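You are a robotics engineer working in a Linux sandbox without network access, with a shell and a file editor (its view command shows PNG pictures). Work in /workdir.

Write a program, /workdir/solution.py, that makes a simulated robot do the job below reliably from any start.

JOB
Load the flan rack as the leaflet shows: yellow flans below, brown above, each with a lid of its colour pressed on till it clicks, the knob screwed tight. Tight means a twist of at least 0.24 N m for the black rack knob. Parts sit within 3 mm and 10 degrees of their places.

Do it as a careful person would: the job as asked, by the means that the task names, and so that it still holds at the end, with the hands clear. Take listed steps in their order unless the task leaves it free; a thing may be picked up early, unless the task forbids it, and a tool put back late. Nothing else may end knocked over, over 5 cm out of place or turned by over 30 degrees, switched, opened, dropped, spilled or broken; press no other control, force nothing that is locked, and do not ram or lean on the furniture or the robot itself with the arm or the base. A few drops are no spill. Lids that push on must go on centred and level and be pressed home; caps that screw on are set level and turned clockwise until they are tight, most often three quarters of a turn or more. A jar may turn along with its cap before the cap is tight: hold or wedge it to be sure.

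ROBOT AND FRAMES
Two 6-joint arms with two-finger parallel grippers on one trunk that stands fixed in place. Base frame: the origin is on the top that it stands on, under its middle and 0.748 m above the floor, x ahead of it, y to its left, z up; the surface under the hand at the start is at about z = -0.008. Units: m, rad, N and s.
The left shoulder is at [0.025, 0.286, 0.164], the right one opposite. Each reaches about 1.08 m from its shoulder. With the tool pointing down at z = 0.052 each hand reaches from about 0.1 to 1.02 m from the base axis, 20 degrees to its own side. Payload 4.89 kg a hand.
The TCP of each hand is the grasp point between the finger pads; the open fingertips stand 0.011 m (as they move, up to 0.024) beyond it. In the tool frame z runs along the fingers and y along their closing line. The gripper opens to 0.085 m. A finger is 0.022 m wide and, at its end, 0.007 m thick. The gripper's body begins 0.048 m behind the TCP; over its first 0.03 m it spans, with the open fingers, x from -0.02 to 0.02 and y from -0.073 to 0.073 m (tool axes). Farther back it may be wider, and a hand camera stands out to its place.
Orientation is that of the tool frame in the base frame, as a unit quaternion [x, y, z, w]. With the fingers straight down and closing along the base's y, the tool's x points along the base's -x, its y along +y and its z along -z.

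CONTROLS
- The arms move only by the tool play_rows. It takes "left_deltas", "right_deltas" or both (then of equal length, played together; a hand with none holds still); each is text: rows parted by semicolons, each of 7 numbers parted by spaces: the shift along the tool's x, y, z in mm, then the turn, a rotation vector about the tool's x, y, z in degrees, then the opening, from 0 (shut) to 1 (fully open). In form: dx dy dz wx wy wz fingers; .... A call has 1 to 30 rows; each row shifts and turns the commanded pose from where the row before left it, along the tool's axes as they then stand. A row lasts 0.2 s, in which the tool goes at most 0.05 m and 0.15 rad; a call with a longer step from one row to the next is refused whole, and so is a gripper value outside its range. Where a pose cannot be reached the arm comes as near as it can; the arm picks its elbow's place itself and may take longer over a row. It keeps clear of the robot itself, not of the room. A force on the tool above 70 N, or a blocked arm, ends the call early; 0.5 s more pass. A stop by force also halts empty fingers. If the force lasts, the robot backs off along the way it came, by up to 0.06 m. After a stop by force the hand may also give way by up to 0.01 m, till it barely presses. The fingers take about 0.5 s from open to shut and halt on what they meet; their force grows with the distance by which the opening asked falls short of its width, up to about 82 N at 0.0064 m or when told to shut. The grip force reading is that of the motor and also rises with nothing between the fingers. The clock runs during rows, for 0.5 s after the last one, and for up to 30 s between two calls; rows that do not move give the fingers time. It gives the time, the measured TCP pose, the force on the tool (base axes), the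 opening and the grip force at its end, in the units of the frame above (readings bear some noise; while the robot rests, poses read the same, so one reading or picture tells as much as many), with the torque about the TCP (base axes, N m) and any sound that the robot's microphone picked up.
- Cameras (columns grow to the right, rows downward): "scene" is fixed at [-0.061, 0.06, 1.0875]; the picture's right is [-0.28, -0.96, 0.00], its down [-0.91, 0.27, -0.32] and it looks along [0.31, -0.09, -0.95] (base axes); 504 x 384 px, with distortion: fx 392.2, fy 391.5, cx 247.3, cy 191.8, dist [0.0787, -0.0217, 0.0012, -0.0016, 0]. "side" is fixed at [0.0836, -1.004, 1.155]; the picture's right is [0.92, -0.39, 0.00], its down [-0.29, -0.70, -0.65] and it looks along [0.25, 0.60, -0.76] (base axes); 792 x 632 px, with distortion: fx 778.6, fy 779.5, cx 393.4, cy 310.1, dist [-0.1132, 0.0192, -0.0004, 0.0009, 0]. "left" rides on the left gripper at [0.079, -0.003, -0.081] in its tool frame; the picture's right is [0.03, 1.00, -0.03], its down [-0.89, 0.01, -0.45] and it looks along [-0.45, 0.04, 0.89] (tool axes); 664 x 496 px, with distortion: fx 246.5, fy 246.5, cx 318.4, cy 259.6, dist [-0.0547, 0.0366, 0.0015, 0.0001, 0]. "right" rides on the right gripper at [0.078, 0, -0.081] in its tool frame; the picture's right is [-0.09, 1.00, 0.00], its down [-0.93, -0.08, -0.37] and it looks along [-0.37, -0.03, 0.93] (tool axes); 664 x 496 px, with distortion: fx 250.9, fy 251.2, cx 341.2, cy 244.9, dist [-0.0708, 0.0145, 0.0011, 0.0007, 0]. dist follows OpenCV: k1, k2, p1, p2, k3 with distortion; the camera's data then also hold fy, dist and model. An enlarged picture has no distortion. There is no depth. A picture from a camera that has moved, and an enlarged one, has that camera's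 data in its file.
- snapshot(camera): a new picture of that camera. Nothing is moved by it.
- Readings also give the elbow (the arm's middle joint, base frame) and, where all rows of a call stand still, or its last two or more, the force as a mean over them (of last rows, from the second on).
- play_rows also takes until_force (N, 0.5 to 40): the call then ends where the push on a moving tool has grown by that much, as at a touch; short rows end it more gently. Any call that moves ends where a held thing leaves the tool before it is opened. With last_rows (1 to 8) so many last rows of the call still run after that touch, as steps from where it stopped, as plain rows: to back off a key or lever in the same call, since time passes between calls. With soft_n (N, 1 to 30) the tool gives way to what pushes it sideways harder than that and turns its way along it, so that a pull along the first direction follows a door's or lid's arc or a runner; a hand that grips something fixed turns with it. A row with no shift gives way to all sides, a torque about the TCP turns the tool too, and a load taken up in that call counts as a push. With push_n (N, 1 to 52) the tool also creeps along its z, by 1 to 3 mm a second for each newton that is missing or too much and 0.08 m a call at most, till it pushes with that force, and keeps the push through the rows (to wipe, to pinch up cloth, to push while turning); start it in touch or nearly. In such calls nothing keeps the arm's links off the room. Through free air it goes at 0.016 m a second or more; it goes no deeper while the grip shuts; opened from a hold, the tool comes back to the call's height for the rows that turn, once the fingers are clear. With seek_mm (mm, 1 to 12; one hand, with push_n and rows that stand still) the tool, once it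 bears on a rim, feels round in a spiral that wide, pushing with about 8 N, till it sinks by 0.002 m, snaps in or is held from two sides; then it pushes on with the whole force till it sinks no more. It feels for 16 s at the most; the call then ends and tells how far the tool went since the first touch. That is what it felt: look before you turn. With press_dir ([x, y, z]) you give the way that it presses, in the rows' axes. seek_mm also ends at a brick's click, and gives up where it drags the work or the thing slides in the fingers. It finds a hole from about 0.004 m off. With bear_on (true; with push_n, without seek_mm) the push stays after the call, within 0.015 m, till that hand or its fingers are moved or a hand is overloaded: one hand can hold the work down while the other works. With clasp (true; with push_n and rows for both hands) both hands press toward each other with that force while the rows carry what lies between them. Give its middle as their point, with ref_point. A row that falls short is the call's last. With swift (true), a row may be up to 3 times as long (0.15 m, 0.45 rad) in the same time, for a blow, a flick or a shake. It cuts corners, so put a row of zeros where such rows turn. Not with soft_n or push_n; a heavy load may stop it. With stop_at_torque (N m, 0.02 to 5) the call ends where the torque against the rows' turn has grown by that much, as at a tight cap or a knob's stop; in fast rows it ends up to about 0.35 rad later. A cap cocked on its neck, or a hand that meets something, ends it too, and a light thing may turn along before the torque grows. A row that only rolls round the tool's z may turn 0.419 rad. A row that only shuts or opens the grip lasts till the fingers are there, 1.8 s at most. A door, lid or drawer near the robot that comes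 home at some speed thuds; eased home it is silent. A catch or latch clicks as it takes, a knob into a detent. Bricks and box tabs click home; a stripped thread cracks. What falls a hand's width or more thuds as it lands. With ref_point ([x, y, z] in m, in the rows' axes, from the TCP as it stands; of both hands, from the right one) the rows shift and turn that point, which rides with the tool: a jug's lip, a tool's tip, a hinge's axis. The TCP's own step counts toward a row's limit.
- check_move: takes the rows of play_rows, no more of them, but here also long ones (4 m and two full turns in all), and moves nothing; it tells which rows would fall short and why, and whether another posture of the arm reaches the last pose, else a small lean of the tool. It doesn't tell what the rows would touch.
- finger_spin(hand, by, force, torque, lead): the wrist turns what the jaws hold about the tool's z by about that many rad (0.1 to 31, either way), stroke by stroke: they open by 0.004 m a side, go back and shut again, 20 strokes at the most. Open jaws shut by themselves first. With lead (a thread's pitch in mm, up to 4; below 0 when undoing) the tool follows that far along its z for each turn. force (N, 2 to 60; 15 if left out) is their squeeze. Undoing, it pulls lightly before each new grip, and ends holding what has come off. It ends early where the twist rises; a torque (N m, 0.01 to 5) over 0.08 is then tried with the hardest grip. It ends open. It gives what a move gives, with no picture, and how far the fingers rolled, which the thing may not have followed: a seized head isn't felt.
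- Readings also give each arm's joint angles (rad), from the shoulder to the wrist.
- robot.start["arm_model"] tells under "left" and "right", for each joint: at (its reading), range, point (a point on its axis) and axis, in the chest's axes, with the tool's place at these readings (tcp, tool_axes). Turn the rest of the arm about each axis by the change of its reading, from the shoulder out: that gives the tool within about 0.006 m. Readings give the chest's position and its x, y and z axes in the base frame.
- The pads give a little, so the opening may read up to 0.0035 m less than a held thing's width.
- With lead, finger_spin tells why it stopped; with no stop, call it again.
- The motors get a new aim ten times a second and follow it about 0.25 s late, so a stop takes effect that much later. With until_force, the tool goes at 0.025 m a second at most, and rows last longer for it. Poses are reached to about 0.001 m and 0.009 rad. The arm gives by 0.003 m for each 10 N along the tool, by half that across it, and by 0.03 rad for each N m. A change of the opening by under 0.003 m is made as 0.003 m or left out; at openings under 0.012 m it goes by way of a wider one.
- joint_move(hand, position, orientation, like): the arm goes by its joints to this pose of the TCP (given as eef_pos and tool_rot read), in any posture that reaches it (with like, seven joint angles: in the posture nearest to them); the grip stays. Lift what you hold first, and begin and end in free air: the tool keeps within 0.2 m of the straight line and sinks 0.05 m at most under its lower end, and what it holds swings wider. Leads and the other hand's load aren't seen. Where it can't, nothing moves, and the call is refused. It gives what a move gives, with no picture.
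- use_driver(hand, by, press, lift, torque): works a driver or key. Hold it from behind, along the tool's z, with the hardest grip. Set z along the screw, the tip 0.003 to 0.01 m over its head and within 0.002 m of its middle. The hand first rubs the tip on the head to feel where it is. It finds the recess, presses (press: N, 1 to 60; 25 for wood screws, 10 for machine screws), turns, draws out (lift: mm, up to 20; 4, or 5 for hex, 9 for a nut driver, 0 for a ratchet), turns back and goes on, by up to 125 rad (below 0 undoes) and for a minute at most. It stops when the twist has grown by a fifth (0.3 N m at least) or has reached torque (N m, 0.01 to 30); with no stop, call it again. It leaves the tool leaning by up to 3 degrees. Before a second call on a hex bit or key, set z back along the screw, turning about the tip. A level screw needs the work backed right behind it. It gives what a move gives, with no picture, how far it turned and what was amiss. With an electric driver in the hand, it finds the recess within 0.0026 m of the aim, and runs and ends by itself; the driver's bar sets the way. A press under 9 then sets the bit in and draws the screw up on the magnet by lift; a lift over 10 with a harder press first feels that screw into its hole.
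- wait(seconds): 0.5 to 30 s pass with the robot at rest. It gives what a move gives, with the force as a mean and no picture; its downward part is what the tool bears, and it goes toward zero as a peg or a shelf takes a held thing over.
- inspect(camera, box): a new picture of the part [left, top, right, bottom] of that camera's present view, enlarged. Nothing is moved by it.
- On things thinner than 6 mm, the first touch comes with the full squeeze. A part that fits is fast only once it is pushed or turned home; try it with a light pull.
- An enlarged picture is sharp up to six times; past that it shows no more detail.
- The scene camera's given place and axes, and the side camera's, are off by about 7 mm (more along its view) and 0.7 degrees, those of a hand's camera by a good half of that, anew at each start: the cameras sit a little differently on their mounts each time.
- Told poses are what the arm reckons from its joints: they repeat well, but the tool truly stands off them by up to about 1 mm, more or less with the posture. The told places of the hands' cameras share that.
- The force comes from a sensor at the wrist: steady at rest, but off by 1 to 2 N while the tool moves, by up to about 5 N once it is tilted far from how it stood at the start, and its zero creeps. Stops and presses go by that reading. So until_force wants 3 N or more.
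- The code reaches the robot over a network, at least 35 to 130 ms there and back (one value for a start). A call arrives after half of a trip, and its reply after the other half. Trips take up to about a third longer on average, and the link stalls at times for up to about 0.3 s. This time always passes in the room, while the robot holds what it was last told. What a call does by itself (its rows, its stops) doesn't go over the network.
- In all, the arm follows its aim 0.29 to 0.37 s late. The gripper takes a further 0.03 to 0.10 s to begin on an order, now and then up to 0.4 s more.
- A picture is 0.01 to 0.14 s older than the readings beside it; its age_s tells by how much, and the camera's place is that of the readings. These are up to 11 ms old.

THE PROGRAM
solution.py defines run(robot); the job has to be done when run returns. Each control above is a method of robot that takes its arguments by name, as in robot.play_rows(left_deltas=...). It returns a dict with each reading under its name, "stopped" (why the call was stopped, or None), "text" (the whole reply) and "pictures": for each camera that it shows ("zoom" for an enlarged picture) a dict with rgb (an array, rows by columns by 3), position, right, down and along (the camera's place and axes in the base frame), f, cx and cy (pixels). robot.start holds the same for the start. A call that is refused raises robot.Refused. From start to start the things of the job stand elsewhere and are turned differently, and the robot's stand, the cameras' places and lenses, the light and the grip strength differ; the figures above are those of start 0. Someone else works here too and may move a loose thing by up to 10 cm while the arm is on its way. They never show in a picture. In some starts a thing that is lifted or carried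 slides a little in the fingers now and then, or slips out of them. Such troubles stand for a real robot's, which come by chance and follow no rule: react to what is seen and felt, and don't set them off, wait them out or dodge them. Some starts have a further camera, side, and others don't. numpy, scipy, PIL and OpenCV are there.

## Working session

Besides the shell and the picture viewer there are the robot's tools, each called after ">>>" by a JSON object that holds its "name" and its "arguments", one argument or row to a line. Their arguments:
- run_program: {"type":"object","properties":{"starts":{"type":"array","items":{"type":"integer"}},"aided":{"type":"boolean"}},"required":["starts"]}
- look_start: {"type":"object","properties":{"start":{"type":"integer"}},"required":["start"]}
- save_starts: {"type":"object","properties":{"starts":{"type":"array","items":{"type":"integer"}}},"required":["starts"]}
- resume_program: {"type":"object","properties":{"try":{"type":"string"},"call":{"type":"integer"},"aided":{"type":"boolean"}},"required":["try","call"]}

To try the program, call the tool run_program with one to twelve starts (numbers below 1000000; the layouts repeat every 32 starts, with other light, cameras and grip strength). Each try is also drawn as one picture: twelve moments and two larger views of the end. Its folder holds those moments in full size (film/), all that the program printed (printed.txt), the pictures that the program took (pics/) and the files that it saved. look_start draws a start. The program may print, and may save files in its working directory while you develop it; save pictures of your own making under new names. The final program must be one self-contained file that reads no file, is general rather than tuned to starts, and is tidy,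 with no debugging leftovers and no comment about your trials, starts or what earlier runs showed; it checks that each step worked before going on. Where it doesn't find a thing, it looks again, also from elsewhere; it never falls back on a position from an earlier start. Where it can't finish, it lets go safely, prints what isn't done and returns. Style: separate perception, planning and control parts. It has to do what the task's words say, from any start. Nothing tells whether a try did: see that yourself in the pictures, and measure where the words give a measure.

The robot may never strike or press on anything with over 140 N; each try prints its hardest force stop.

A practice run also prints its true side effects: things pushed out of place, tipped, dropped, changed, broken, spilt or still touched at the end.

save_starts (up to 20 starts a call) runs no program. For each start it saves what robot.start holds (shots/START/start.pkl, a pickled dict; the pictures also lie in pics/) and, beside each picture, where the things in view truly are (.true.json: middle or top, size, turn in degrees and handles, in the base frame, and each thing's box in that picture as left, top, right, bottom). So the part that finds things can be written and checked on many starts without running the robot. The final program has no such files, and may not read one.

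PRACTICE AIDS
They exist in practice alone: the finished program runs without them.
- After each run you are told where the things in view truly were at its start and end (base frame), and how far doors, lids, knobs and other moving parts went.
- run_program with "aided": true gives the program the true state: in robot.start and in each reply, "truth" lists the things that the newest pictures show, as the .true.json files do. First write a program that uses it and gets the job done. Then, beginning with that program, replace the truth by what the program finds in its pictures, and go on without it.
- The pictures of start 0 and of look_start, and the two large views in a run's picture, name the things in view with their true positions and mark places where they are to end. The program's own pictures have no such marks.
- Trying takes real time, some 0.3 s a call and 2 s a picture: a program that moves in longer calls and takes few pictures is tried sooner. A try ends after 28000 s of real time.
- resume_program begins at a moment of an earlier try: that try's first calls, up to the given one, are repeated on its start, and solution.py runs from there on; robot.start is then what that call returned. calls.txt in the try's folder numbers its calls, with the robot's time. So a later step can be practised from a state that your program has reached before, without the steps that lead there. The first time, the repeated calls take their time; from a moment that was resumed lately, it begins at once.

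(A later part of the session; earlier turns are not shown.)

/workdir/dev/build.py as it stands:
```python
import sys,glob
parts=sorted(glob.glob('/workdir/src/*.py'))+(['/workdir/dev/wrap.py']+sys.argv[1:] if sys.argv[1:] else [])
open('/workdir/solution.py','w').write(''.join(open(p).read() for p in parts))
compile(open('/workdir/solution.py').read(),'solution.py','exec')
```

```bash
cd /workdir && python dev/build.py dev/y0.py && wc -l src/*.py solution.py && cat src/a_geometry.py src/b_perception.py
```

```text
   287 src/a_geometry.py
   533 src/b_perception.py
   289 src/c_planning.py
    89 src/d_control.py
   334 src/e_job.py
  1630 solution.py
  3162 total
"""Loads the flan rack: two tiers of lidded flans, the spoked guard and the knob."""

from dataclasses import dataclass, replace
from functools import cached_property
from itertools import product

import cv2
import numpy as np
from scipy.ndimage import gaussian_filter1d
from scipy.optimize import least_squares
from scipy.spatial.transform import Rotation

MM = 1e-3
DEG = np.pi / 180
UP = np.array([0.0, 0.0, 1.0])
THIRDS = np.array([0, 120, 240]) * DEG


class Setback(Exception):
    """A step did not work out."""


# ======================================================================================
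# Geometry: poses, and the shapes of the hand and of the things
# ======================================================================================

def turn(vector):
    return Rotation.from_rotvec(vector).as_matrix()


def turn_vector(matrix):
    return Rotation.from_matrix(matrix).as_rotvec()


def heading(angle):
    return np.stack([np.cos(angle), np.sin(angle), np.zeros_like(angle)], -1)


def bearing(vector):
    return np.arctan2(vector[1], vector[0])


def unit(vectors):
    return vectors / np.maximum(np.linalg.norm(vectors, axis=-1, keepdims=True), 1e-12)


def wrap(angle, period=2 * np.pi):
    return (angle + period / 2) % period - period / 2


class Pose:
    """A position p and a rotation matrix R."""

    def __init__(self, p=(0, 0, 0), R=None):
        self.p = np.array(p, float)
        self.R = np.eye(3) if R is None else np.array(R, float)

    @staticmethod
    def upright(p, yaw=0.0):
        return Pose(p, turn(UP * yaw))

    def __matmul__(self, other):
        return Pose(self.p + self.R @ other.p, self.R @ other.R)

    def inverse(self):
        return Pose(-self.p @ self.R, self.R.T)

    def outward(self, points):
        return np.asarray(points) @ self.R.T + self.p

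    def inward(self, points):
        return (np.asarray(points) - self.p) @ self.R

    def shifted(self, by):
        return Pose(self.p + by, self.R)

    def raised(self, by):
        return self.shifted(UP * by)

    def levelled(self, height):
        return Pose.upright([*self.p[:2], height], self.yaw)

    def drawn_back(self, by):
        return self.shifted(-self.R[:, 2] * by)

    def turned(self, vector, about):
        R = turn(vector)
        return Pose(about + R @ (self.p - about), R @ self.R)

    def toward(self, other, share):
        return Pose(self.p + (other.p - self.p) * share, self.R @ turn(turn_vector(self.R.T @ other.R) * share))

    def gap(self, other):
        """Distance and angle to another pose."""
        return np.linalg.norm(other.p - self.p), np.linalg.norm(turn_vector(self.R.T @ other.R))

    def near(self, other, distance, angle):
        return bool(np.all(np.less(self.gap(other), (distance, angle))))

    @property
    def yaw(self):
        return np.arctan2(self.R[1, 0] - self.R[0, 1], self.R[0, 0] + self.R[1, 1])

    @property
    def lean(self):
        return np.arccos(np.clip(self.R[2, 2], -1, 1))


def between(start, goal, stride=45 * MM):
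    """Poses on the straight way to the goal, a row apart."""
    distance, angle = start.gap(goal)
    count = max(1, int(np.ceil(max(distance / stride, angle / 0.14))))
    return [start.toward(goal, k / count) for k in range(1, count + 1)]


def hand_rotation(yaw, tilt=0.0):
    """Fingers down, the camera facing along yaw; a tilt leans the wrist that way."""
    return turn(UP * yaw) @ np.diag([-1.0, 1.0, -1.0]) @ turn([0, tilt, 0])


FULL_OPENING = 85 * MM
PAD_HALF_WIDTH = 11 * MM


def tip_reach(opening):
    """How far the fingertips stand beyond the TCP."""
    return np.sqrt((57.15 * MM) ** 2 - (opening / 2 - 5 * MM) ** 2) - 32.4 * MM


def hand_boxes(opening, closing_to=None):
    """Low and high corners of boxes round the hand, in the tool frame: fingers, body, camera."""
    y, tip = opening / 2 / MM, tip_reach(opening) / MM
    closed = opening if closing_to is None else closing_to
    finger = [((-11, closed / 2 / MM, tip - 38), (11, y + 7, tip_reach(closed) / MM)),
              ((-11, y, tip - 46), (11, y + 14, tip - 6)),
              ((-20, y + 1, -85), (20, min(y + 36, 73), tip - 39))]
    mirrored = [((a[0], -b[1], a[2]), (b[0], -a[1], b[2])) for a, b in finger]
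    body = [((-20, -73, -102), (20, 73, -48)), ((-38, -38, -200), (38, 38, -102)),
            ((-56, -19, -124), (-31, 19, -84)),
            ((38, -8, -130), (70, 8, -106)), ((60, -20, -118), (98, 20, -80))]
    return np.array(finger + mirrored + body) * MM


def corners(boxes):
    return np.where(np.array(list(product((False, True), repeat=3))), boxes[:, None, 1], boxes[:, None, 0])


ALL_ROUND, NEAR_SIDE, FAR_SIDE = 0, 1, -1


def circle(radius, z, side=ALL_ROUND, at=(0, 0, 0), spacing=2.0):
    """Edge samples in mm: rows of point, tangent and the way the edge must face to be seen."""
    angle = np.linspace(0, 2 * np.pi, max(16, int(2 * np.pi * radius / spacing)), endpoint=False)
    out = heading(angle)
    return np.hstack([at + out * radius + UP * z, np.cross(UP, out), out * side])


def line(start, end, facing=(0, 0, 0), spacing=2.0):
    start, end = np.array(start, float), np.array(end, float)
    count = max(2, int(np.linalg.norm(end - start) / spacing))
    points = start + (np.arange(count)[:, None] + 0.5) / count * (end - start)
    return np.hstack([points, np.tile([*unit(end - start), *facing], (count, 1))])


def rectangle(length, width, z, corner):
    a, b = length / 2, width / 2
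    return [edge for k in (-1, 1) for edge in (line((corner - a, k * b, z), (a - corner, k * b, z), spacing=4),
                                               line((k * a, corner - b, z), (k * a, b - corner, z), spacing=4))]


class Shape:
    """Visible edges and solid upright cylinders (x, y, radius, bottom, top), given in mm."""

    def __init__(self, edges, solids=(), period=0.0):
        rows = np.vstack(edges)
        self.points, self.tangents, self.facing = rows[:, :3] * MM, rows[:, 3:6], rows[:, 6:]
        self.solids = np.array(solids, float).reshape(-1, 5) * MM
        self.period = period

    @cached_property
    def surface(self):
        """Points on the tops and sides of the solids."""
        return np.vstack([circle(r, z, at=(x, y, 0), spacing=4)[:, :3] * MM
                          for x, y, radius, bottom, top in self.solids / MM
                          for r, z in [*product([radius], np.arange(top, bottom, -8)),
                                       *product(np.arange(2, radius, 10), [top])]])


CUP_CIRCLE = 44.4
FOOT_TOP, TIER_SEAT, POST_SHOULDER, THREAD_START, POST_TOP = 11.3, 11.55, 113.7, 145.0, 148.6
CUP_FLOOR, CUP_RIM, TIER_HEIGHT = 3.9, 12.6, 54.0
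FLAN_HEIGHT, LID_HEIGHT, LID_OVERLAP = 41.4, 11.5, 7.5
GUARD_HEIGHT, KNOB_HEIGHT = 17.3, 28.5
TRAY_FLOOR, TRAY_RIM = 6.0, 12.5
CUPS = heading(THIRDS) * CUP_CIRCLE


def post_edges():
    """The three-sided post, a flat toward each cup, and the end of its stud."""
    edges = [circle(2.9, POST_TOP - 0.3)]
    for out in heading(THIRDS):
        a, b = (out * 4.65 + np.cross(UP, out) * k * 6.8 for k in (-1, 1))
        edges.append(line(a + UP * POST_SHOULDER, b + UP * POST_SHOULDER, out + UP * 0.3, 0.7))
        edges += [line(c + UP * (FOOT_TOP + 4), c + UP * POST_SHOULDER, out, 4.0) for c in (a, b)]
    return edges


def spoke_edges():
    return [line(out * 15 + side + UP * 3, out * 39 + side + UP * 3)
            for out in heading(np.arange(6) * 60 * DEG) for side in (np.cross(UP, out) * k * 2.5 for k in (-1, 1))]


SHAPES = {
    "foot": Shape([circle(66.2, FOOT_TOP), circle(67.3, 4.9, NEAR_SIDE)], [(0, 0, 67, 5.3, FOOT_TOP)]),
    "post": Shape(post_edges(), [(0, 0, 7, FOOT_TOP, POST_SHOULDER), (0, 0, 3.8, POST_SHOULDER, POST_TOP)],
                  120 * DEG),
    "tier": Shape([circle(12.0, TIER_HEIGHT - 0.4, spacing=1.0)]
                  + [edge for at in CUPS for edge in (
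                      circle(7.6, CUP_FLOOR, at=at, spacing=1.0), circle(21.8, CUP_FLOOR, FAR_SIDE, at),
                      circle(25.55, CUP_RIM, at=at), circle(26.45, CUP_RIM - 0.9, at=at))],
                  [(0, 0, 12, 0, TIER_HEIGHT)] + [(x, y, 26.4, 0, CUP_RIM) for x, y, _ in CUPS], 120 * DEG),
    "flan": Shape([circle(24.2, FLAN_HEIGHT, spacing=1.0), circle(24.7, FLAN_HEIGHT - 0.3, FAR_SIDE),
                   circle(23.9, FLAN_HEIGHT - 3.9, FAR_SIDE, spacing=1.0), circle(20.7, 0.5, NEAR_SIDE, spacing=1.5)],
                  [(0, 0, 21, 0, 16), (0, 0, 23, 16, 32), (0, 0, 25, 32, FLAN_HEIGHT)]),
    "lid": Shape([circle(27.0, LID_HEIGHT - 1, FAR_SIDE, spacing=1.0), circle(27.15, 0.5, NEAR_SIDE, spacing=1.0),
                  circle(22.9, LID_HEIGHT), circle(22.1, LID_HEIGHT - 1.5, FAR_SIDE)],
                 [(0, 0, 27.7, 0, LID_HEIGHT)]),
    "guard": Shape([circle(49.6, 2.8), circle(40.4, 2.8), circle(12.0, GUARD_HEIGHT, spacing=1.0),
                    circle(4.35, GUARD_HEIGHT, spacing=0.5)] + spoke_edges(),
                   [(0, 0, 12, 0, GUARD_HEIGHT), (0, 0, 50, 0, 3)], 60 * DEG),
    "knob": Shape([circle(16.45, KNOB_HEIGHT - 1.4, FAR_SIDE, spacing=1.0), circle(16.5, 17, NEAR_SIDE, spacing=1.0),
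                   circle(11.0, 0.2, NEAR_SIDE)],
                  [(0, 0, 11, 0, 17), (0, 0, 16.9, 17, KNOB_HEIGHT)]),
    "tray": Shape(rectangle(290, 192, TRAY_RIM, 15), period=np.pi),
    "basket": Shape(rectangle(262, 177, 52, 30), period=np.pi),
    "leaflet": Shape([line((0, -210, 0), (0, 210, 0), spacing=4),
                      *(line((0, y, 0), (114, y, 200), spacing=4) for y in (-210, 210))], period=np.pi),
}


@dataclass(eq=False)
class Thing:
    """A thing in the room; its pose is that of the middle of its underside."""
    kind: str
    pose: Pose
    scale: float = 1.0
    colour: str = ""
    score: float = 0.0
    fastened: bool = False

    @property
    def shape(self):
        return SHAPES[self.kind]

    @property
    def solids(self):
        return self.shape.solids * self.scale

    @property
    def height(self):
        return self.solids[:, 4].max()

    @property
    def radius(self):
        return (np.hypot(*self.solids[:, :2].T) + self.solids[:, 2]).max()

    @property
    def top(self):
        return self.pose.outward(UP * self.height)

    def at(self, pose):
        return replace(self, pose=pose)

    def surface(self):
        return self.pose.outward(self.shape.surface * self.scale)

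    def distances(self, points):
        """From each point to the nearest of its solids."""
        local = self.pose.inward(points)[:, None]
        x, y, radius, bottom, top = self.solids.T
        across = np.hypot(local[..., 0] - x, local[..., 1] - y) - radius
        along = np.maximum(bottom - local[..., 2], local[..., 2] - top)
        return np.hypot(np.maximum(across, 0), np.maximum(along, 0)).min(1)

    def __str__(self):
        return f"{self.colour} {self.kind}".strip()


# ======================================================================================
# Perception: camera views, calibration, and matching the shapes' edges to pictures
# ======================================================================================

def sample(image, pixels):
    pixels = np.asarray(pixels, np.float32)
    values = cv2.remap(image, pixels.reshape(len(pixels), -1, 2), None, cv2.INTER_LINEAR,
                       borderMode=cv2.BORDER_REPLICATE)
    return values.reshape(*pixels.shape[:-1], -1)


class View:
    """A picture and the camera that took it; a hand camera also knows its own hand."""

    def __init__(self, picture, mount_error=Pose(), hand=None, opening=FULL_OPENING):
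        axes = np.column_stack([picture["right"], picture["down"], picture["along"]])
        self.told = Pose(picture["position"], Rotation.from_matrix(axes).as_matrix())
        self.picture, self.camera = picture, self.told @ mount_error
        self.rgb = np.ascontiguousarray(picture["rgb"], np.uint8)
        self.size = np.array(self.rgb.shape[1::-1])
        self.focal = np.array([picture["f"], picture.get("fy", picture["f"])])
        self.middle = np.array([picture["cx"], picture["cy"]]) - 0.5
        self.distortion = np.array(picture.get("dist", np.zeros(5)))[:4]
        self.hand, self.opening = hand, opening
        self.tones = cv2.GaussianBlur(np.log(self.rgb.astype(np.float32) + 20), (0, 0), 0.8)

    def remounted(self, mount_error):
        return View(self.picture, mount_error, self.hand, self.opening)

    def project(self, points):
        local = self.camera.inward(points)
        depth = np.maximum(local[..., 2], 1 * MM)
        x, y = local[..., 0] / depth, local[..., 1] / depth
        k1, k2, p1, p2 = self.distortion
        r2 = x * x + y * y
        radial = 1 + k1 * r2 + k2 * r2 * r2
        bent = np.stack([x * radial + 2 * p1 * x * y + p2 * (r2 + 2 * x * x),
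                         y * radial + 2 * p2 * x * y + p1 * (r2 + 2 * y * y)], -1)
        return np.where((r2 < 2)[..., None], bent * self.focal + self.middle, -1e3)

    @cached_property
    def clear(self):
        """The part of the picture that the hand does not cover."""
        mask = np.zeros(self.rgb.shape[:2], np.uint8)
        mask[3:-3, 3:-3] = 255
        if self.hand is not None:
            for box in corners(hand_boxes(self.opening)[:7] + [[-1 * MM], [1 * MM]]):
                local = self.camera.inward(self.hand.outward(box))
                flat = local[:, :2] / np.maximum(local[:, 2:], 1 * MM)
                r2 = np.minimum((flat ** 2).sum(1, keepdims=True), 1)
                pixels = flat * (1 + self.distortion[0] * r2) * self.focal + self.middle
                cv2.fillConvexPoly(mask, cv2.convexHull(pixels.astype(np.int32)), 0)
        return mask

    def sees(self, points, owner=None, others=()):
        """Which points lie in the picture, hidden neither by the hand nor by the given things."""
        seen = sample(self.clear, self.project(points))[..., 0] > 128
        for thing in [*others, owner] if owner else others:
            seen &= ~hidden_by(thing, points, self.camera.p, thing is owner)
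        return seen


def hidden_by(thing, points, eye, own):
    """Which points the thing's solids hide from the eye; a solid does not hide its own edges."""
    start = thing.pose.inward(points)
    ray = thing.pose.inward(eye) - start
    hidden = np.zeros(len(points), bool)
    for x, y, radius, bottom, top in thing.solids:
        offset = start[:, :2] - (x, y)
        rise = np.maximum(ray[:, 2], 1e-6)
        enter, leave = np.maximum((bottom - start[:, 2]) / rise, 0), np.minimum((top - start[:, 2]) / rise, 1)
        nearest = -(offset * ray[:, :2]).sum(1) / np.maximum((ray[:, :2] ** 2).sum(1), 1e-12)
        miss = np.linalg.norm(offset + np.clip(nearest, enter, leave)[:, None] * ray[:, :2], axis=1)
        on_it = (np.linalg.norm(offset, axis=1) < radius + 1.5 * MM) & (start[:, 2] > bottom - 0.5 * MM)
< truncated lines 371-553 >
..."""
    guesses = []
    for level in levels:
        guess = thing.at(thing.pose.levelled(level))
        match, = scan(views, thing.kind, guess.pose.p, thing.radius + 10 * MM, 1 * MM, thing.scale)
        twist = wrap(match.pose.yaw - guess.pose.yaw, thing.shape.period) if thing.shape.period else 0.0
        guesses += [guess, thing.at(Pose.upright(match.pose.p, guess.pose.yaw + twist))]
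    flat = best(fit([guess], views, slack(1.5, 1, 0, 3), others, 1.5 * MM)[0] for guess in guesses)
    leaning = best(fit([guess], views, slack(4, 4, 8, 3), others, 3 * MM)[0] for guess in (thing, flat))
    if leaning.pose.lean > 3.5 * DEG and leaning.score > flat.score + 0.05:
        return leaning
    rise = min(levels - flat.pose.p[2], key=abs)
    sight = np.mean([unit(view.camera.p - flat.top) for view in views], 0)
    flat = flat.at(flat.pose.shifted(sight / sight[2] * rise))
    return fit([flat], views, slack(1.5, 0, 0, 3, 0.01), others, 1 * MM)[0]


def locate_held(thing, view, others):
    """The thing in the hand; it has slid in the fingers only if that matches clearly better."""
    still, = fit([thing], [view], slack(0.8, 0.1, 0.5, 1), others, 1 * MM)
    guesses = [thing.at(thing.pose.shifted(view.hand.R[:, 2] * slide * MM)) for slide in (0, -4, 4, 8)]
    slid = best(fit([guess], [view], slack(3, 3, 5, 3), others, 2.5 * MM)[0] for guess in guesses)
    return slid if slid.score > still.score + 0.05 else still


def colour_of(thing, views):
    """Yellow or brown, by how much greener than blue its top is against the brightest parts of the pictures."""
    points = thing.top + circle(17, -3, spacing=4)[:, :3] * MM
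    tints = []
    for view in views:
        seen = view.sees(points) & (unit(view.camera.p - points)[:, 2] > 0.6)
        if seen.mean() > 0.5:
            white = np.percentile(view.rgb[::4, ::4], 95, axis=(0, 1))
            _, green, blue = (sample(view.rgb, view.project(points[seen])) / white).T
            tints.append(np.median(green - blue))
    if not tints:
        return "unknown"
    return "yellow" if np.median(tints) > 0.22 else "brown"


def rim_outline(views, guess):
    """The pose of a tray or basket, and half its length and width."""
    half = guess.shape.points.max(0)
    grid = ground_grid(guess.pose.p + UP * half[2], 0.21, 1 * MM)
    directions = edge_directions(views, grid, 1 * MM, contrast=0.15)

    def side(yaw, k):
        angle = yaw + k * np.pi / 2
        offsets = half[k % 2] + np.arange(-20, 21) * MM
        along = heading(angle + np.pi / 2) * np.linspace(-0.7, 0.7, 40)[:, None] * half[1 - k % 2]
        points = guess.pose.p + heading(angle) * offsets[:, None, None] + along
        strength = (sample(directions, (points - grid[0, 0])[..., :2] / MM) @ heading(2 * angle)[:2]).mean(1)
        return strength.max(), offsets[strength.argmax()]

    yaw = max(guess.pose.yaw + np.arange(-5, 5.1, 0.5) * DEG, key=lambda yaw: sum(side(yaw, k)[0] for k in range(4)))
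    ahead, behind = np.reshape([side(yaw, k)[1] for k in range(4)], (2, 2))
    return Pose.upright(guess.pose.p, yaw) @ Pose([*(ahead - behind) / 2, 0]), (ahead + behind) / 2


def rim_points(pose, half, rings):
    """Points round a rim; each ring is set in by some mm and lies at some height in mm."""
    edges = [edge for inset, z in rings for edge in rectangle(*2 * (half / MM - inset), z, 0)]
    return pose.outward(np.vstack(edges)[:, :3] * MM)


class Scene:
    """What is known of the table: the rack with all that is on it, the loose parts and the fixtures."""

    PARTS = {"guard": 1, "tier": 2, "flan": 6, "lid": 6, "knob": 1}
    HALF_SIZE = (0.38, 0.62)
    # Seen from the leaflet's front edge: the back wall, the door on the right and the dresser on the left.
    WALLS = [((0.165, 0, 0), 0), ((0.19, -0.46, 0), -62), ((0, 0.8, 0), 90)]
    LEAST_SCORE = 0.38

    def __init__(self):
        self.table, self.fixtures = 0.0, np.zeros((0, 3))
        self.rack, self.loose, self.trays, self.walls = [], [], [], []

    @property
    def middle(self):
        return np.array([0.38, 0.0, self.table])

    @property
    def foot(self):
        return self.rack[0]

    @property
    def post(self):
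        return self.rack[1]

    @property
    def scale(self):
        return self.foot.scale

    def besides(self, *things):
        return [thing for thing in self.rack + self.loose if thing not in things]

    def on_rack(self, kind, colour=None):
        return [thing for thing in self.rack if thing.kind == kind and colour in (None, thing.colour)]

    def from_post(self, point):
        return np.linalg.norm((point - self.foot.pose.p)[:2])

    def inside_rim(self, point):
        """How far a point lies inside the rim of a tray."""
        return max((np.min(half - np.abs(pose.inward(point)[:2])) for pose, half in self.trays), default=0)

    def ground(self, point):
        """The place under a point, on a tray's floor or on the table."""
        return np.array([*point[:2], self.table + (self.inside_rim(point) > 0) * TRAY_FLOOR * MM])

    def levels(self, thing):
        """The heights at which the thing may stand flat: as it is on other things, else on table, tray or rim."""
        point = thing.pose.p
        if point[2] - self.table > (9 if self.from_post(point) < self.foot.radius else 16) * MM:
            return point[2:]
        if len(self.trays) == 2 and abs(self.inside_rim(point)) > 20 * MM:
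            return self.ground(point)[2:]
        return self.table + np.array([0, TRAY_FLOOR, TRAY_RIM - 0.7]) * MM

    def open_seats(self, kind):
        """The poses on the rack that wait for a part of this kind."""
        tiers, size = self.on_rack("tier"), self.scale * MM
        if kind == "flan":
            seats = [tiers[-1].pose @ Pose(cup * size) for cup in CUPS + UP * CUP_FLOOR]
        elif kind == "lid":
            seats = [flan.pose.raised((FLAN_HEIGHT - LID_OVERLAP) * size) for flan in self.on_rack("flan")]
        else:
            height = THREAD_START if kind == "knob" else TIER_SEAT + len(tiers) * TIER_HEIGHT
            seats = [self.foot.pose @ Pose.upright(UP * height * size, 30 * DEG * (kind == "guard"))]
        return [seat for seat in seats if all(seat.gap(thing.pose)[0] > 0.02 for thing in self.on_rack(kind))]

    def adopt(self, thing):
        """Counts a loose thing to the rack if it sits in an open seat; the knob may be any way down its thread."""
        for seat in self.open_seats(thing.kind):
            off = seat.inverse() @ thing.pose
            twist = wrap(off.yaw, thing.shape.period) if thing.shape.period else 0.0
            if (np.hypot(*off.p[:2]) < 3.5 * MM and off.lean < 7 * DEG and abs(twist) < 7 * DEG
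                    and (-12 if thing.kind == "knob" else -5) * MM < off.p[2] < 5 * MM):
                play = off.p * {"flan": (1, 1, 0), "lid": (1, 1, 0), "knob": UP}.get(thing.kind, 0)
                thing.pose = seat @ Pose.upright(play, off.yaw)
                self.loose.remove(thing)
                self.rack.append(thing)
                return True
        return False

    # ---- keeping up with things from close by

    def follow(self, thing, view, others=(), earlier=()):
        """Updates the thing's pose from a new view, and from earlier ones too if it has not moved since."""
        others = [*self.besides(thing), *others]
        found = locate(replace(thing, scale=self.scale), self.levels(thing), [view], others)
        if found.score < self.LEAST_SCORE:
            raise Setback(f"the {thing} is not where it was")
        if earlier and found.pose.lean > DEG and found.pose.near(thing.pose, 4 * MM, 5 * DEG):
            found, = fit([found], [*earlier, view], slack(2, 2, 3, 2, 0.005), others, 1 * MM)
        thing.pose, thing.scale = found.pose, found.scale

    def follow_rack(self, views, others=()):
        moved = fit(self.rack, views, slack(2, 0, 0, 2 if self.on_rack("tier") else 0.3), others, 2.5 * MM)
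        if moved[0].score < 0.3:
            raise Setback("the rack is not where it was")
        self.move_rack(moved[0].pose)

    def rack_at(self, pose):
        foot = self.foot.pose
        return [thing.at(thing.pose.turned(UP * (pose.yaw - foot.yaw), foot.p).shifted(pose.p - foot.p))
                for thing in self.rack]

    def move_rack(self, pose):
        for thing, moved in zip(self.rack, self.rack_at(pose)):
            thing.pose = moved.pose

    def follow_flan(self, flan, view, others):
        """Finds where a flan sits within the play of its cup."""
        flan.pose = fit([flan], [view], slack(0.7, 0), [*self.besides(flan), *others], 1.5 * MM)[0].pose

    def follow_knob(self, knob, view):
        """Finds how far down its thread the knob is."""
        guesses = [knob.at(self.foot.pose.raised((THREAD_START - depth) * self.scale * MM)) for depth in range(0, 12, 2)]
        found = best(fit([guess], [view], slack(0.3, 1, scale=0.005), blur=1 * MM)[0] for guess in guesses)
        if found.score < self.LEAST_SCORE:
            self.rack.remove(knob)
            raise Setback("the knob is not on its thread")
        knob.pose = found.pose

    def check_around(self, point, view):
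        """Makes sure that the loose parts in plain sight round a point have stayed in their places."""
        for thing in self.loose:
            others = self.besides(thing)
            if np.linalg.norm(thing.pose.p - point) < 0.2 and view.sees(thing.surface(), None, others).mean() > 0.8:
                if fit([thing], [view], slack(2, 2, 3, 2), others)[0].score < 0.3:
                    raise Setback(f"the {thing} is not where it was")

    # ---- finding everything anew

    def find_rack(self, views):
        """Finds the rack roughly, from views of the whole table."""
        if not self.on_rack("tier"):
            guess = scan(views, "foot", self.middle, self.HALF_SIZE, 2 * MM)
            foot, = fit(guess, views, slack(4, 0, scale=0.03), blur=3 * MM)
            self.rack = [foot, replace(foot, kind="post")]
        else:
            freedom = slack(3, 0, 0, 5)
            foot = fit(self.rack, views, freedom, blur=3 * MM)[0]
            if foot.score < self.LEAST_SCORE + 0.1:
                places = scan(views, "foot", foot.pose.p, 0.2, 2 * MM, self.scale, 2)
                poses = [Pose.upright(place.pose.p, yaw * DEG) for place, yaw in product(places, range(0, 360, 12))]
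                foot = best([foot, *(fit(self.rack_at(pose), views, freedom, blur=3 * MM)[0] for pose in poses)])
        if foot.score < self.LEAST_SCORE:
            raise Setback("the rack is not in sight")
        self.move_rack(foot.pose)

    def measure_rack(self, views):
        """Finds the rack exactly; while it is bare, which way the post's flats face and the size of the set."""
        if self.on_rack("tier"):
            return self.follow_rack(views)
        freedom = slack(1.5, 0.5, 0, 20, 0.01)
        trials = [fit(self.rack_at(Pose.upright(self.foot.pose.p, yaw)), views, freedom, blur=1 * MM)
                  for yaw in np.arange(0, 120, 20) * DEG]
        self.rack = fit(max(trials, key=lambda things: things[0].score), views, freedom, blur=0.5 * MM)
        return self.move_rack(self.foot.pose.levelled(self.table))

    def find_fixtures(self, views):
        """Finds the leaflet's stand, which tells where the walls are, the basket with its heap, and the trays."""
        leaflet, = scan(views, "leaflet", self.middle + [0.17, 0, 0], (0.2, 0.45), 4 * MM)
        front = Pose.upright(leaflet.pose.p, wrap(leaflet.pose.yaw, np.pi))
        stand = best(fit([leaflet.at(front @ Pose([0, y * MM, 0]))], views, slack(8, 0, 0, 2), blur=3 * MM)[0]
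                     for y in (-16, 0, 16)).pose
        basket, = scan(views, "basket", stand.outward([-0.115, 0.505, 0]), (0.24, 0.2), 4 * MM)
        trays = [tray for tray in scan(views, "tray", self.middle, self.HALF_SIZE, 4 * MM, count=3)
                 if tray.score > 0.3 and tray.pose.gap(basket.pose)[0] > 0.12]
        self.trays = [rim_outline(views, tray) for tray in trays[:2]]
        points = [rim_points(*tray, [(0, TRAY_RIM), (4, TRAY_RIM), (7, TRAY_FLOOR + 1)]) for tray in self.trays]
        points.append(rim_points(*rim_outline(views, basket), [(3, 35), (0, 56), (25, 75), (50, 90), (75, 90)]))
        face = [line((0.57 * z, -216, z), (0.57 * z, 216, z), spacing=15) for z in range(0, 275, 15)]
        sides = [line((0.57 * z, y, z), (160, y, z), spacing=8) for z in range(0, 275, 8) for y in (-216, 216)]
        wall_box = [line((125, -400, z), (125, 30, z), spacing=15) for z in range(580, 750, 20)]
        self.fixtures = np.vstack([*points, stand.outward(np.vstack(face + sides + wall_box)[:, :3] * MM)])
        self.walls = [stand @ Pose.upright(place, facing * DEG) for place, facing in self.WALLS]

    def find_in_seats(self, views, kind, colour):
        """Looks whether a part already lies in an open seat, maybe askew; a bare flan looks half like a lid."""
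        for seat in self.open_seats(kind):
            thing = locate(Thing(kind, seat, self.scale, colour), seat.p[2:], views, self.rack)
            if thing.score > (0.52 if kind == "lid" else self.LEAST_SCORE):
                self.loose.append(thing)
                self.adopt(thing)

    def missing(self, kind):
        return self.PARTS[kind] - sum(thing.kind == kind for thing in self.besides())

    def find_parts(self, views):
        """Looks for all parts that are missing; flans and lids look alike, so the better match goes first."""
        for kinds, level, step in ((["guard"], 0, 1.8), (["tier"], 0, 1.8), (["flan", "lid"], 5, 1.8), (["knob"], 0, 1.4)):
            guesses = [guess for kind in kinds if self.missing(kind)
                       for guess in scan(views, kind, self.middle + UP * level * MM, self.HALF_SIZE, step * MM, self.scale, 16)]
            for guess in sorted(guesses, key=lambda guess: -guess.score):
                if self.missing(guess.kind) and guess.score > 0.35 and self.is_vacant(guess.pose.p):
                    self.examine(guess, [view for view in views if unit(view.camera.p - guess.pose.p)[2] > 0.5])

    def is_vacant(self, point):
        column = point + UP * np.arange(4)[:, None] * 5 * MM
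        return (all(wall.inward(point)[0] < -0.03 for wall in self.walls)
                and all(thing.distances(column).min() > 5 * MM for thing in self.besides()))

    def examine(self, guess, views):
        """Takes a guess among the loose parts if its edges bear it out."""
        guess = guess.at(Pose(self.ground(guess.pose.p), guess.pose.R))
        flat, = fit([guess], views, slack(3, 0, 0, 5), self.rack, 3 * MM)
        free, = fit([guess], views, slack(4, 5, 8, 5), self.rack, 3 * MM)
        thing = free if free.score > flat.score + 0.08 and free.pose.p[2] > self.table - 2 * MM else flat
        if thing.kind in ("flan", "lid"):
            thing.colour = colour_of(thing, views)
        if thing.score > self.LEAST_SCORE:
            self.loose.append(thing)
```

```bash
cd /workdir && sed -n 78,275p src/b_perception.py
```

```text
def ground_grid(centre, half, step):
    x, y = (c + np.arange(-round(h / step), round(h / step) + 1) * step
            for c, h in zip(centre[:2], np.broadcast_to(half, 2)))
    return np.stack(np.meshgrid(x, y, [centre[2]]), -1)[:, :, 0]


def track_marks(views, centre):
    """Sight lines (view, mark, xyz in the camera's axes) to marks near the table; zero if unseen."""
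    step, window = 0.7 * MM, (31, 31)
    grid = ground_grid(centre, 0.22, step)
    maps = []
    for view in views:
        grey = sample(view.tones, view.project(grid)).mean(2)
        grey -= cv2.GaussianBlur(grey, (0, 0), 5)
        grey /= np.sqrt(cv2.GaussianBlur(grey * grey, (0, 0), 8) + 0.008 ** 2)
        maps.append(np.clip(128 + 50 * grey * view.sees(grid), 0, 255).astype(np.uint8))
    marks = cv2.goodFeaturesToTrack(maps[0], 700, 0.01, 12, blockSize=15)
    if marks is None:
        raise Setback("the table shows no marks to calibrate a camera by")
    sights = np.zeros((len(views), len(marks), 3))
    for view, image, sight in zip(views, maps, sights):
        found, ok, _ = cv2.calcOpticalFlowPyrLK(maps[0], image, marks, None, winSize=window, maxLevel=3)
        for k in np.flatnonzero(ok):
            a, b = (cv2.getRectSubPix(m, window, at[k, 0].tolist()) for m, at in ((maps[0], marks), (image, found)))
            if b.std() > 5 and cv2.matchTemplate(a, b, cv2.TM_CCOEFF_NORMED)[0, 0] > 0.8:
                sight[k] = unit(view.camera.inward(grid[0, 0] + np.append(found[k, 0], 0) * step))
    return sights[:, sights.any(2).sum(0) >= 3]


def calibrate(views, centre):
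    """How a hand camera truly sits on its mount, and the table's height, from views of the table."""
    sights = track_marks(views, centre)
    seen = sights.any(2)
    if seen.shape[1] < 15:
        raise Setback("too few marks on the table to calibrate a camera by")

    def intersect(x):
        cameras = [view.told @ Pose(x[:3], turn(x[3:])) for view in views]
        eyes = np.array([camera.p for camera in cameras])
        rays = np.einsum("vij,vnj->vni", [camera.R for camera in cameras], sights)
        across = (np.eye(3) - rays[..., None] * rays[..., None, :]) * seen[..., None, None]
        marks = np.linalg.solve(across.sum(0), np.einsum("vnij,vj->ni", across, eyes)[..., None])[..., 0]
        return marks, np.einsum("vnij,vnj->vni", across, unit(marks - eyes[:, None]))

    def residuals(x):
        return np.concatenate([intersect(x)[1][seen].ravel() / 1e-3, x[:3] / (10 * MM), x[3:] / DEG])

    x = least_squares(residuals, np.zeros(6), loss="soft_l1", x_scale=1e-3).x
    x = least_squares(residuals, x, loss="cauchy", x_scale=1e-3).x
    marks, misses = intersect(x)
    heights = marks[np.linalg.norm(misses, axis=2).max(0) < 3e-3, 2]
    if len(heights) < 10:
        raise Setback("the views of a hand camera do not agree")
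    close = np.abs(heights - heights[:, None]) < 1 * MM
    return Pose(x[:3], turn(x[3:])), np.median(heights[close[close.sum(1).argmax()]])


def edge_directions(views, grid, step, contrast=0.04):
    """Mean over the views of the edges' doubled directions, laid onto a level grid."""
    total, count = np.zeros((*grid.shape[:2], 2), np.float32), np.zeros(grid.shape[:2], np.float32)
    for view in views:
        cell = step * view.focal[0] / max(view.camera.p[2] - grid[0, 0, 2], 0.03)
        pixels = view.project(grid)
        tones = sample(cv2.GaussianBlur(view.tones, (0, 0), 0.5 * cell), pixels)
        gx, gy = (cv2.Sobel(tones, cv2.CV_32F, k, 1 - k, scale=1 / 8) for k in (1, 0))
        xx, yy, xy = (gx * gx).sum(2), (gy * gy).sum(2), (gx * gy).sum(2)
        steep = np.clip((unit(view.camera.p - grid)[..., 2] - 0.45) / 0.25, 0, 1)
        seen = steep * (sample(view.clear, pixels)[..., 0] > 128)
        total += np.stack([xx - yy, 2 * xy], -1) * (seen / (xx + yy + contrast ** 2))[..., None]
        count += seen
    return total / np.maximum(count, min(len(views) / 2, 1.5))[..., None]


def scan(views, kind, centre, half, step, scale=1.0, count=1):
    """The best matches for a level thing whose underside lies at the centre's height."""
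    shape = SHAPES[kind]
    grid = ground_grid(centre, half, step)
    level = np.abs(shape.tangents[:, 2]) < 0.1
    if len(views) == 1:
        level &= shape.facing @ (views[0].camera.p - centre) >= 0
    layers = [(level & (shape.points[:, 2] == z), edge_directions(views, grid + UP * z * scale, step))
              for z in np.unique(shape.points[level, 2])]
    reach = int(np.linalg.norm(shape.points[:, :2], axis=1).max() * scale / step) + 2
    yaws = np.arange(0, shape.period, 1.5 / reach) if shape.period else [0.0]
    best, best_yaw = np.full(grid.shape[:2], -1, np.float32), np.zeros(grid.shape[:2])
    for yaw in yaws:
        cells = np.rint(shape.points @ turn(UP * yaw).T * scale / step).astype(int) + reach
        doubled = 2 * (np.arctan2(shape.tangents[:, 1], shape.tangents[:, 0]) + yaw)
        score = np.zeros_like(best)
        for (chosen, directions), (k, wave) in product(layers, enumerate((np.cos, np.sin))):
            kernel = np.zeros((2 * reach + 1, 2 * reach + 1), np.float32)
            np.add.at(kernel, (cells[chosen, 1], cells[chosen, 0]), -wave(doubled[chosen]) / level.sum())
            score += cv2.filter2D(directions[..., k], -1, kernel, borderType=cv2.BORDER_CONSTANT)
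        best_yaw[score > best] = yaw
        best = np.maximum(best, score)
    found = []
    for _ in range(count):
        cell = np.unravel_index(best.argmax(), best.shape)
        found.append(Thing(kind, Pose.upright(grid[cell], best_yaw[cell]), scale, score=float(best[cell])))
        cv2.circle(best, (int(cell[1]), int(cell[0])), reach, -1, -1)
    return found


def edge_hits(view, thing, others, reach):
    """The picture's edges near the thing's visible ones.

    For each visible edge sample: how it moves across the sight line as the thing shifts, turns and
    grows, and the offsets and strengths of the picture's edges along that way. Also the pixel's size.
    """
    shape, pose = thing.shape, thing.pose
    points, tangents = pose.outward(shape.points * thing.scale), shape.tangents @ pose.R.T
    rays = points - view.camera.p
    pixel = np.linalg.norm(rays.mean(0)) / view.focal[0]
    seen = ((rays @ pose.R * shape.facing).sum(1) <= 0) & view.sees(points, thing, others)
    if seen.sum() < 8:
        return None
    points, tangents, normals = points[seen], tangents[seen], unit(np.cross(rays, tangents))[seen]
    step = max(0.7 * pixel, 0.1 * MM)
    offsets = np.arange(-int(reach / step) - 4, int(reach / step) + 5) * step
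    probes = points[:, None] + normals[:, None] * offsets[:, None]
    profile = np.mean([sample(view.tones, view.project(probes + tangents[:, None] * k * step))
                       for k in (-2, 0, 2)], 0)
    slope = np.linalg.norm(gaussian_filter1d(profile, 1.0, axis=1, order=1), axis=2)
    before, here, after = slope[:, :-2], slope[:, 1:-1], slope[:, 2:]
    peak = (here > before) & (here >= after)
    between = peak * 0.5 * (after - before) / np.maximum(2 * here - before - after, 1e-9)
    strength = peak * here ** 2 / (here ** 2 + 0.02 ** 2) * np.sqrt(here / (slope.max(1, keepdims=True) + 1e-9))
    arms = points - pose.p
    motion = np.column_stack([normals, np.cross(arms, normals), (arms * normals).sum(1)])
    return motion, offsets[1:-1] + between * step, strength, pixel


def slack(across, up, lean=0.0, yaw=0.0, scale=0.0):
    """How far a fit may be expected to stray from its first guess (mm, degrees, fraction)."""
    return np.diag([across * MM, across * MM, up * MM, lean * DEG, lean * DEG, yaw * DEG, scale])


def fit(things, views, freedom, others=(), blur=2.0 * MM):
    """Moves things, as one body about the first one's origin, until their edges match the pictures.

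    The columns of freedom are the ways it may move. The score tells how much of the edges is found.
    """
    strayed, score = np.zeros(freedom.shape[1]), 0.0
    for width in np.geomspace(blur, 0.25 * MM, 5):
        origin = things[0].pose.p
        hits = []
        for view, thing in product(views, things):
            hit = edge_hits(view, thing, [t for t in (*things, *others) if t is not thing], 2.5 * width + 0.5 * MM)
            if hit:
                lever, motion = thing.pose.p - origin, hit[0]
                motion[:, 3:] += np.column_stack([np.cross(lever, motion[:, :3]), motion[:, :3] @ lever])
                hits.append((motion @ freedom, *hit[1:]))
        if not hits:
            break
        step = np.zeros_like(strayed)
        for _ in range(8):
            stiffness, pull, found = np.eye(len(step)), -strayed, []
            for motion, offsets, strength, pixel in hits:
                spread = max(width, 0.8 * pixel)
                match = strength * np.exp(-0.5 * ((offsets - (motion @ step)[:, None]) / spread) ** 2)
                total = match.sum(1)
                weight = 0.1 / (total + 0.2) / spread ** 2
                stiffness = stiffness + motion.T @ (motion * (total * weight)[:, None])
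                pull = pull + motion.T @ ((match * offsets).sum(1) * weight)
                found.append(match.max(1))
            step = np.linalg.solve(stiffness, pull)
        strayed, change, score = strayed + step, freedom @ step, np.concatenate(found).mean()
        things = [replace(t, scale=t.scale * (1 + change[6]),
                          pose=t.pose.shifted((t.pose.p - origin) * change[6]).turned(change[3:6], origin).shifted(change[:3]))
                  for t in things]
    return [replace(t, score=score) for t in things]


def best(things):
    return max(things, key=lambda thing: thing.score)


def locate(thing, levels, views, others):
    """The thing as found near its last known pose: flat at one of the levels, unless it clearly leans."""
    guesses = []
    for level in levels:
        guess = thing.at(thing.pose.levelled(level))
        match, = scan(views, thing.kind, guess.pose.p, thing.radius + 10 * MM, 1 * MM, thing.scale)
        twist = wrap(match.pose.yaw - guess.pose.yaw, thing.shape.period) if thing.shape.period else 0.0
        guesses += [guess, thing.at(Pose.upright(match.pose.p, guess.pose.yaw + twist))]
    flat = best(fit([guess], views, slack(1.5, 1, 0, 3), others, 1.5 * MM)[0] for guess in guesses)
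    leaning = best(fit([guess], views, slack(4, 4, 8, 3), others, 3 * MM)[0] for guess in (thing, flat))
    if leaning.pose.lean > 3.5 * DEG and leaning.score > flat.score + 0.05:
        return leaning
    rise = min(levels - flat.pose.p[2], key=abs)
    sight = np.mean([unit(view.camera.p - flat.top) for view in views], 0)
    flat = flat.at(flat.pose.shifted(sight / sight[2] * rise))
    return fit([flat], views, slack(1.5, 0, 0, 3, 0.01), others, 1 * MM)[0]


def locate_held(thing, view, others):
```

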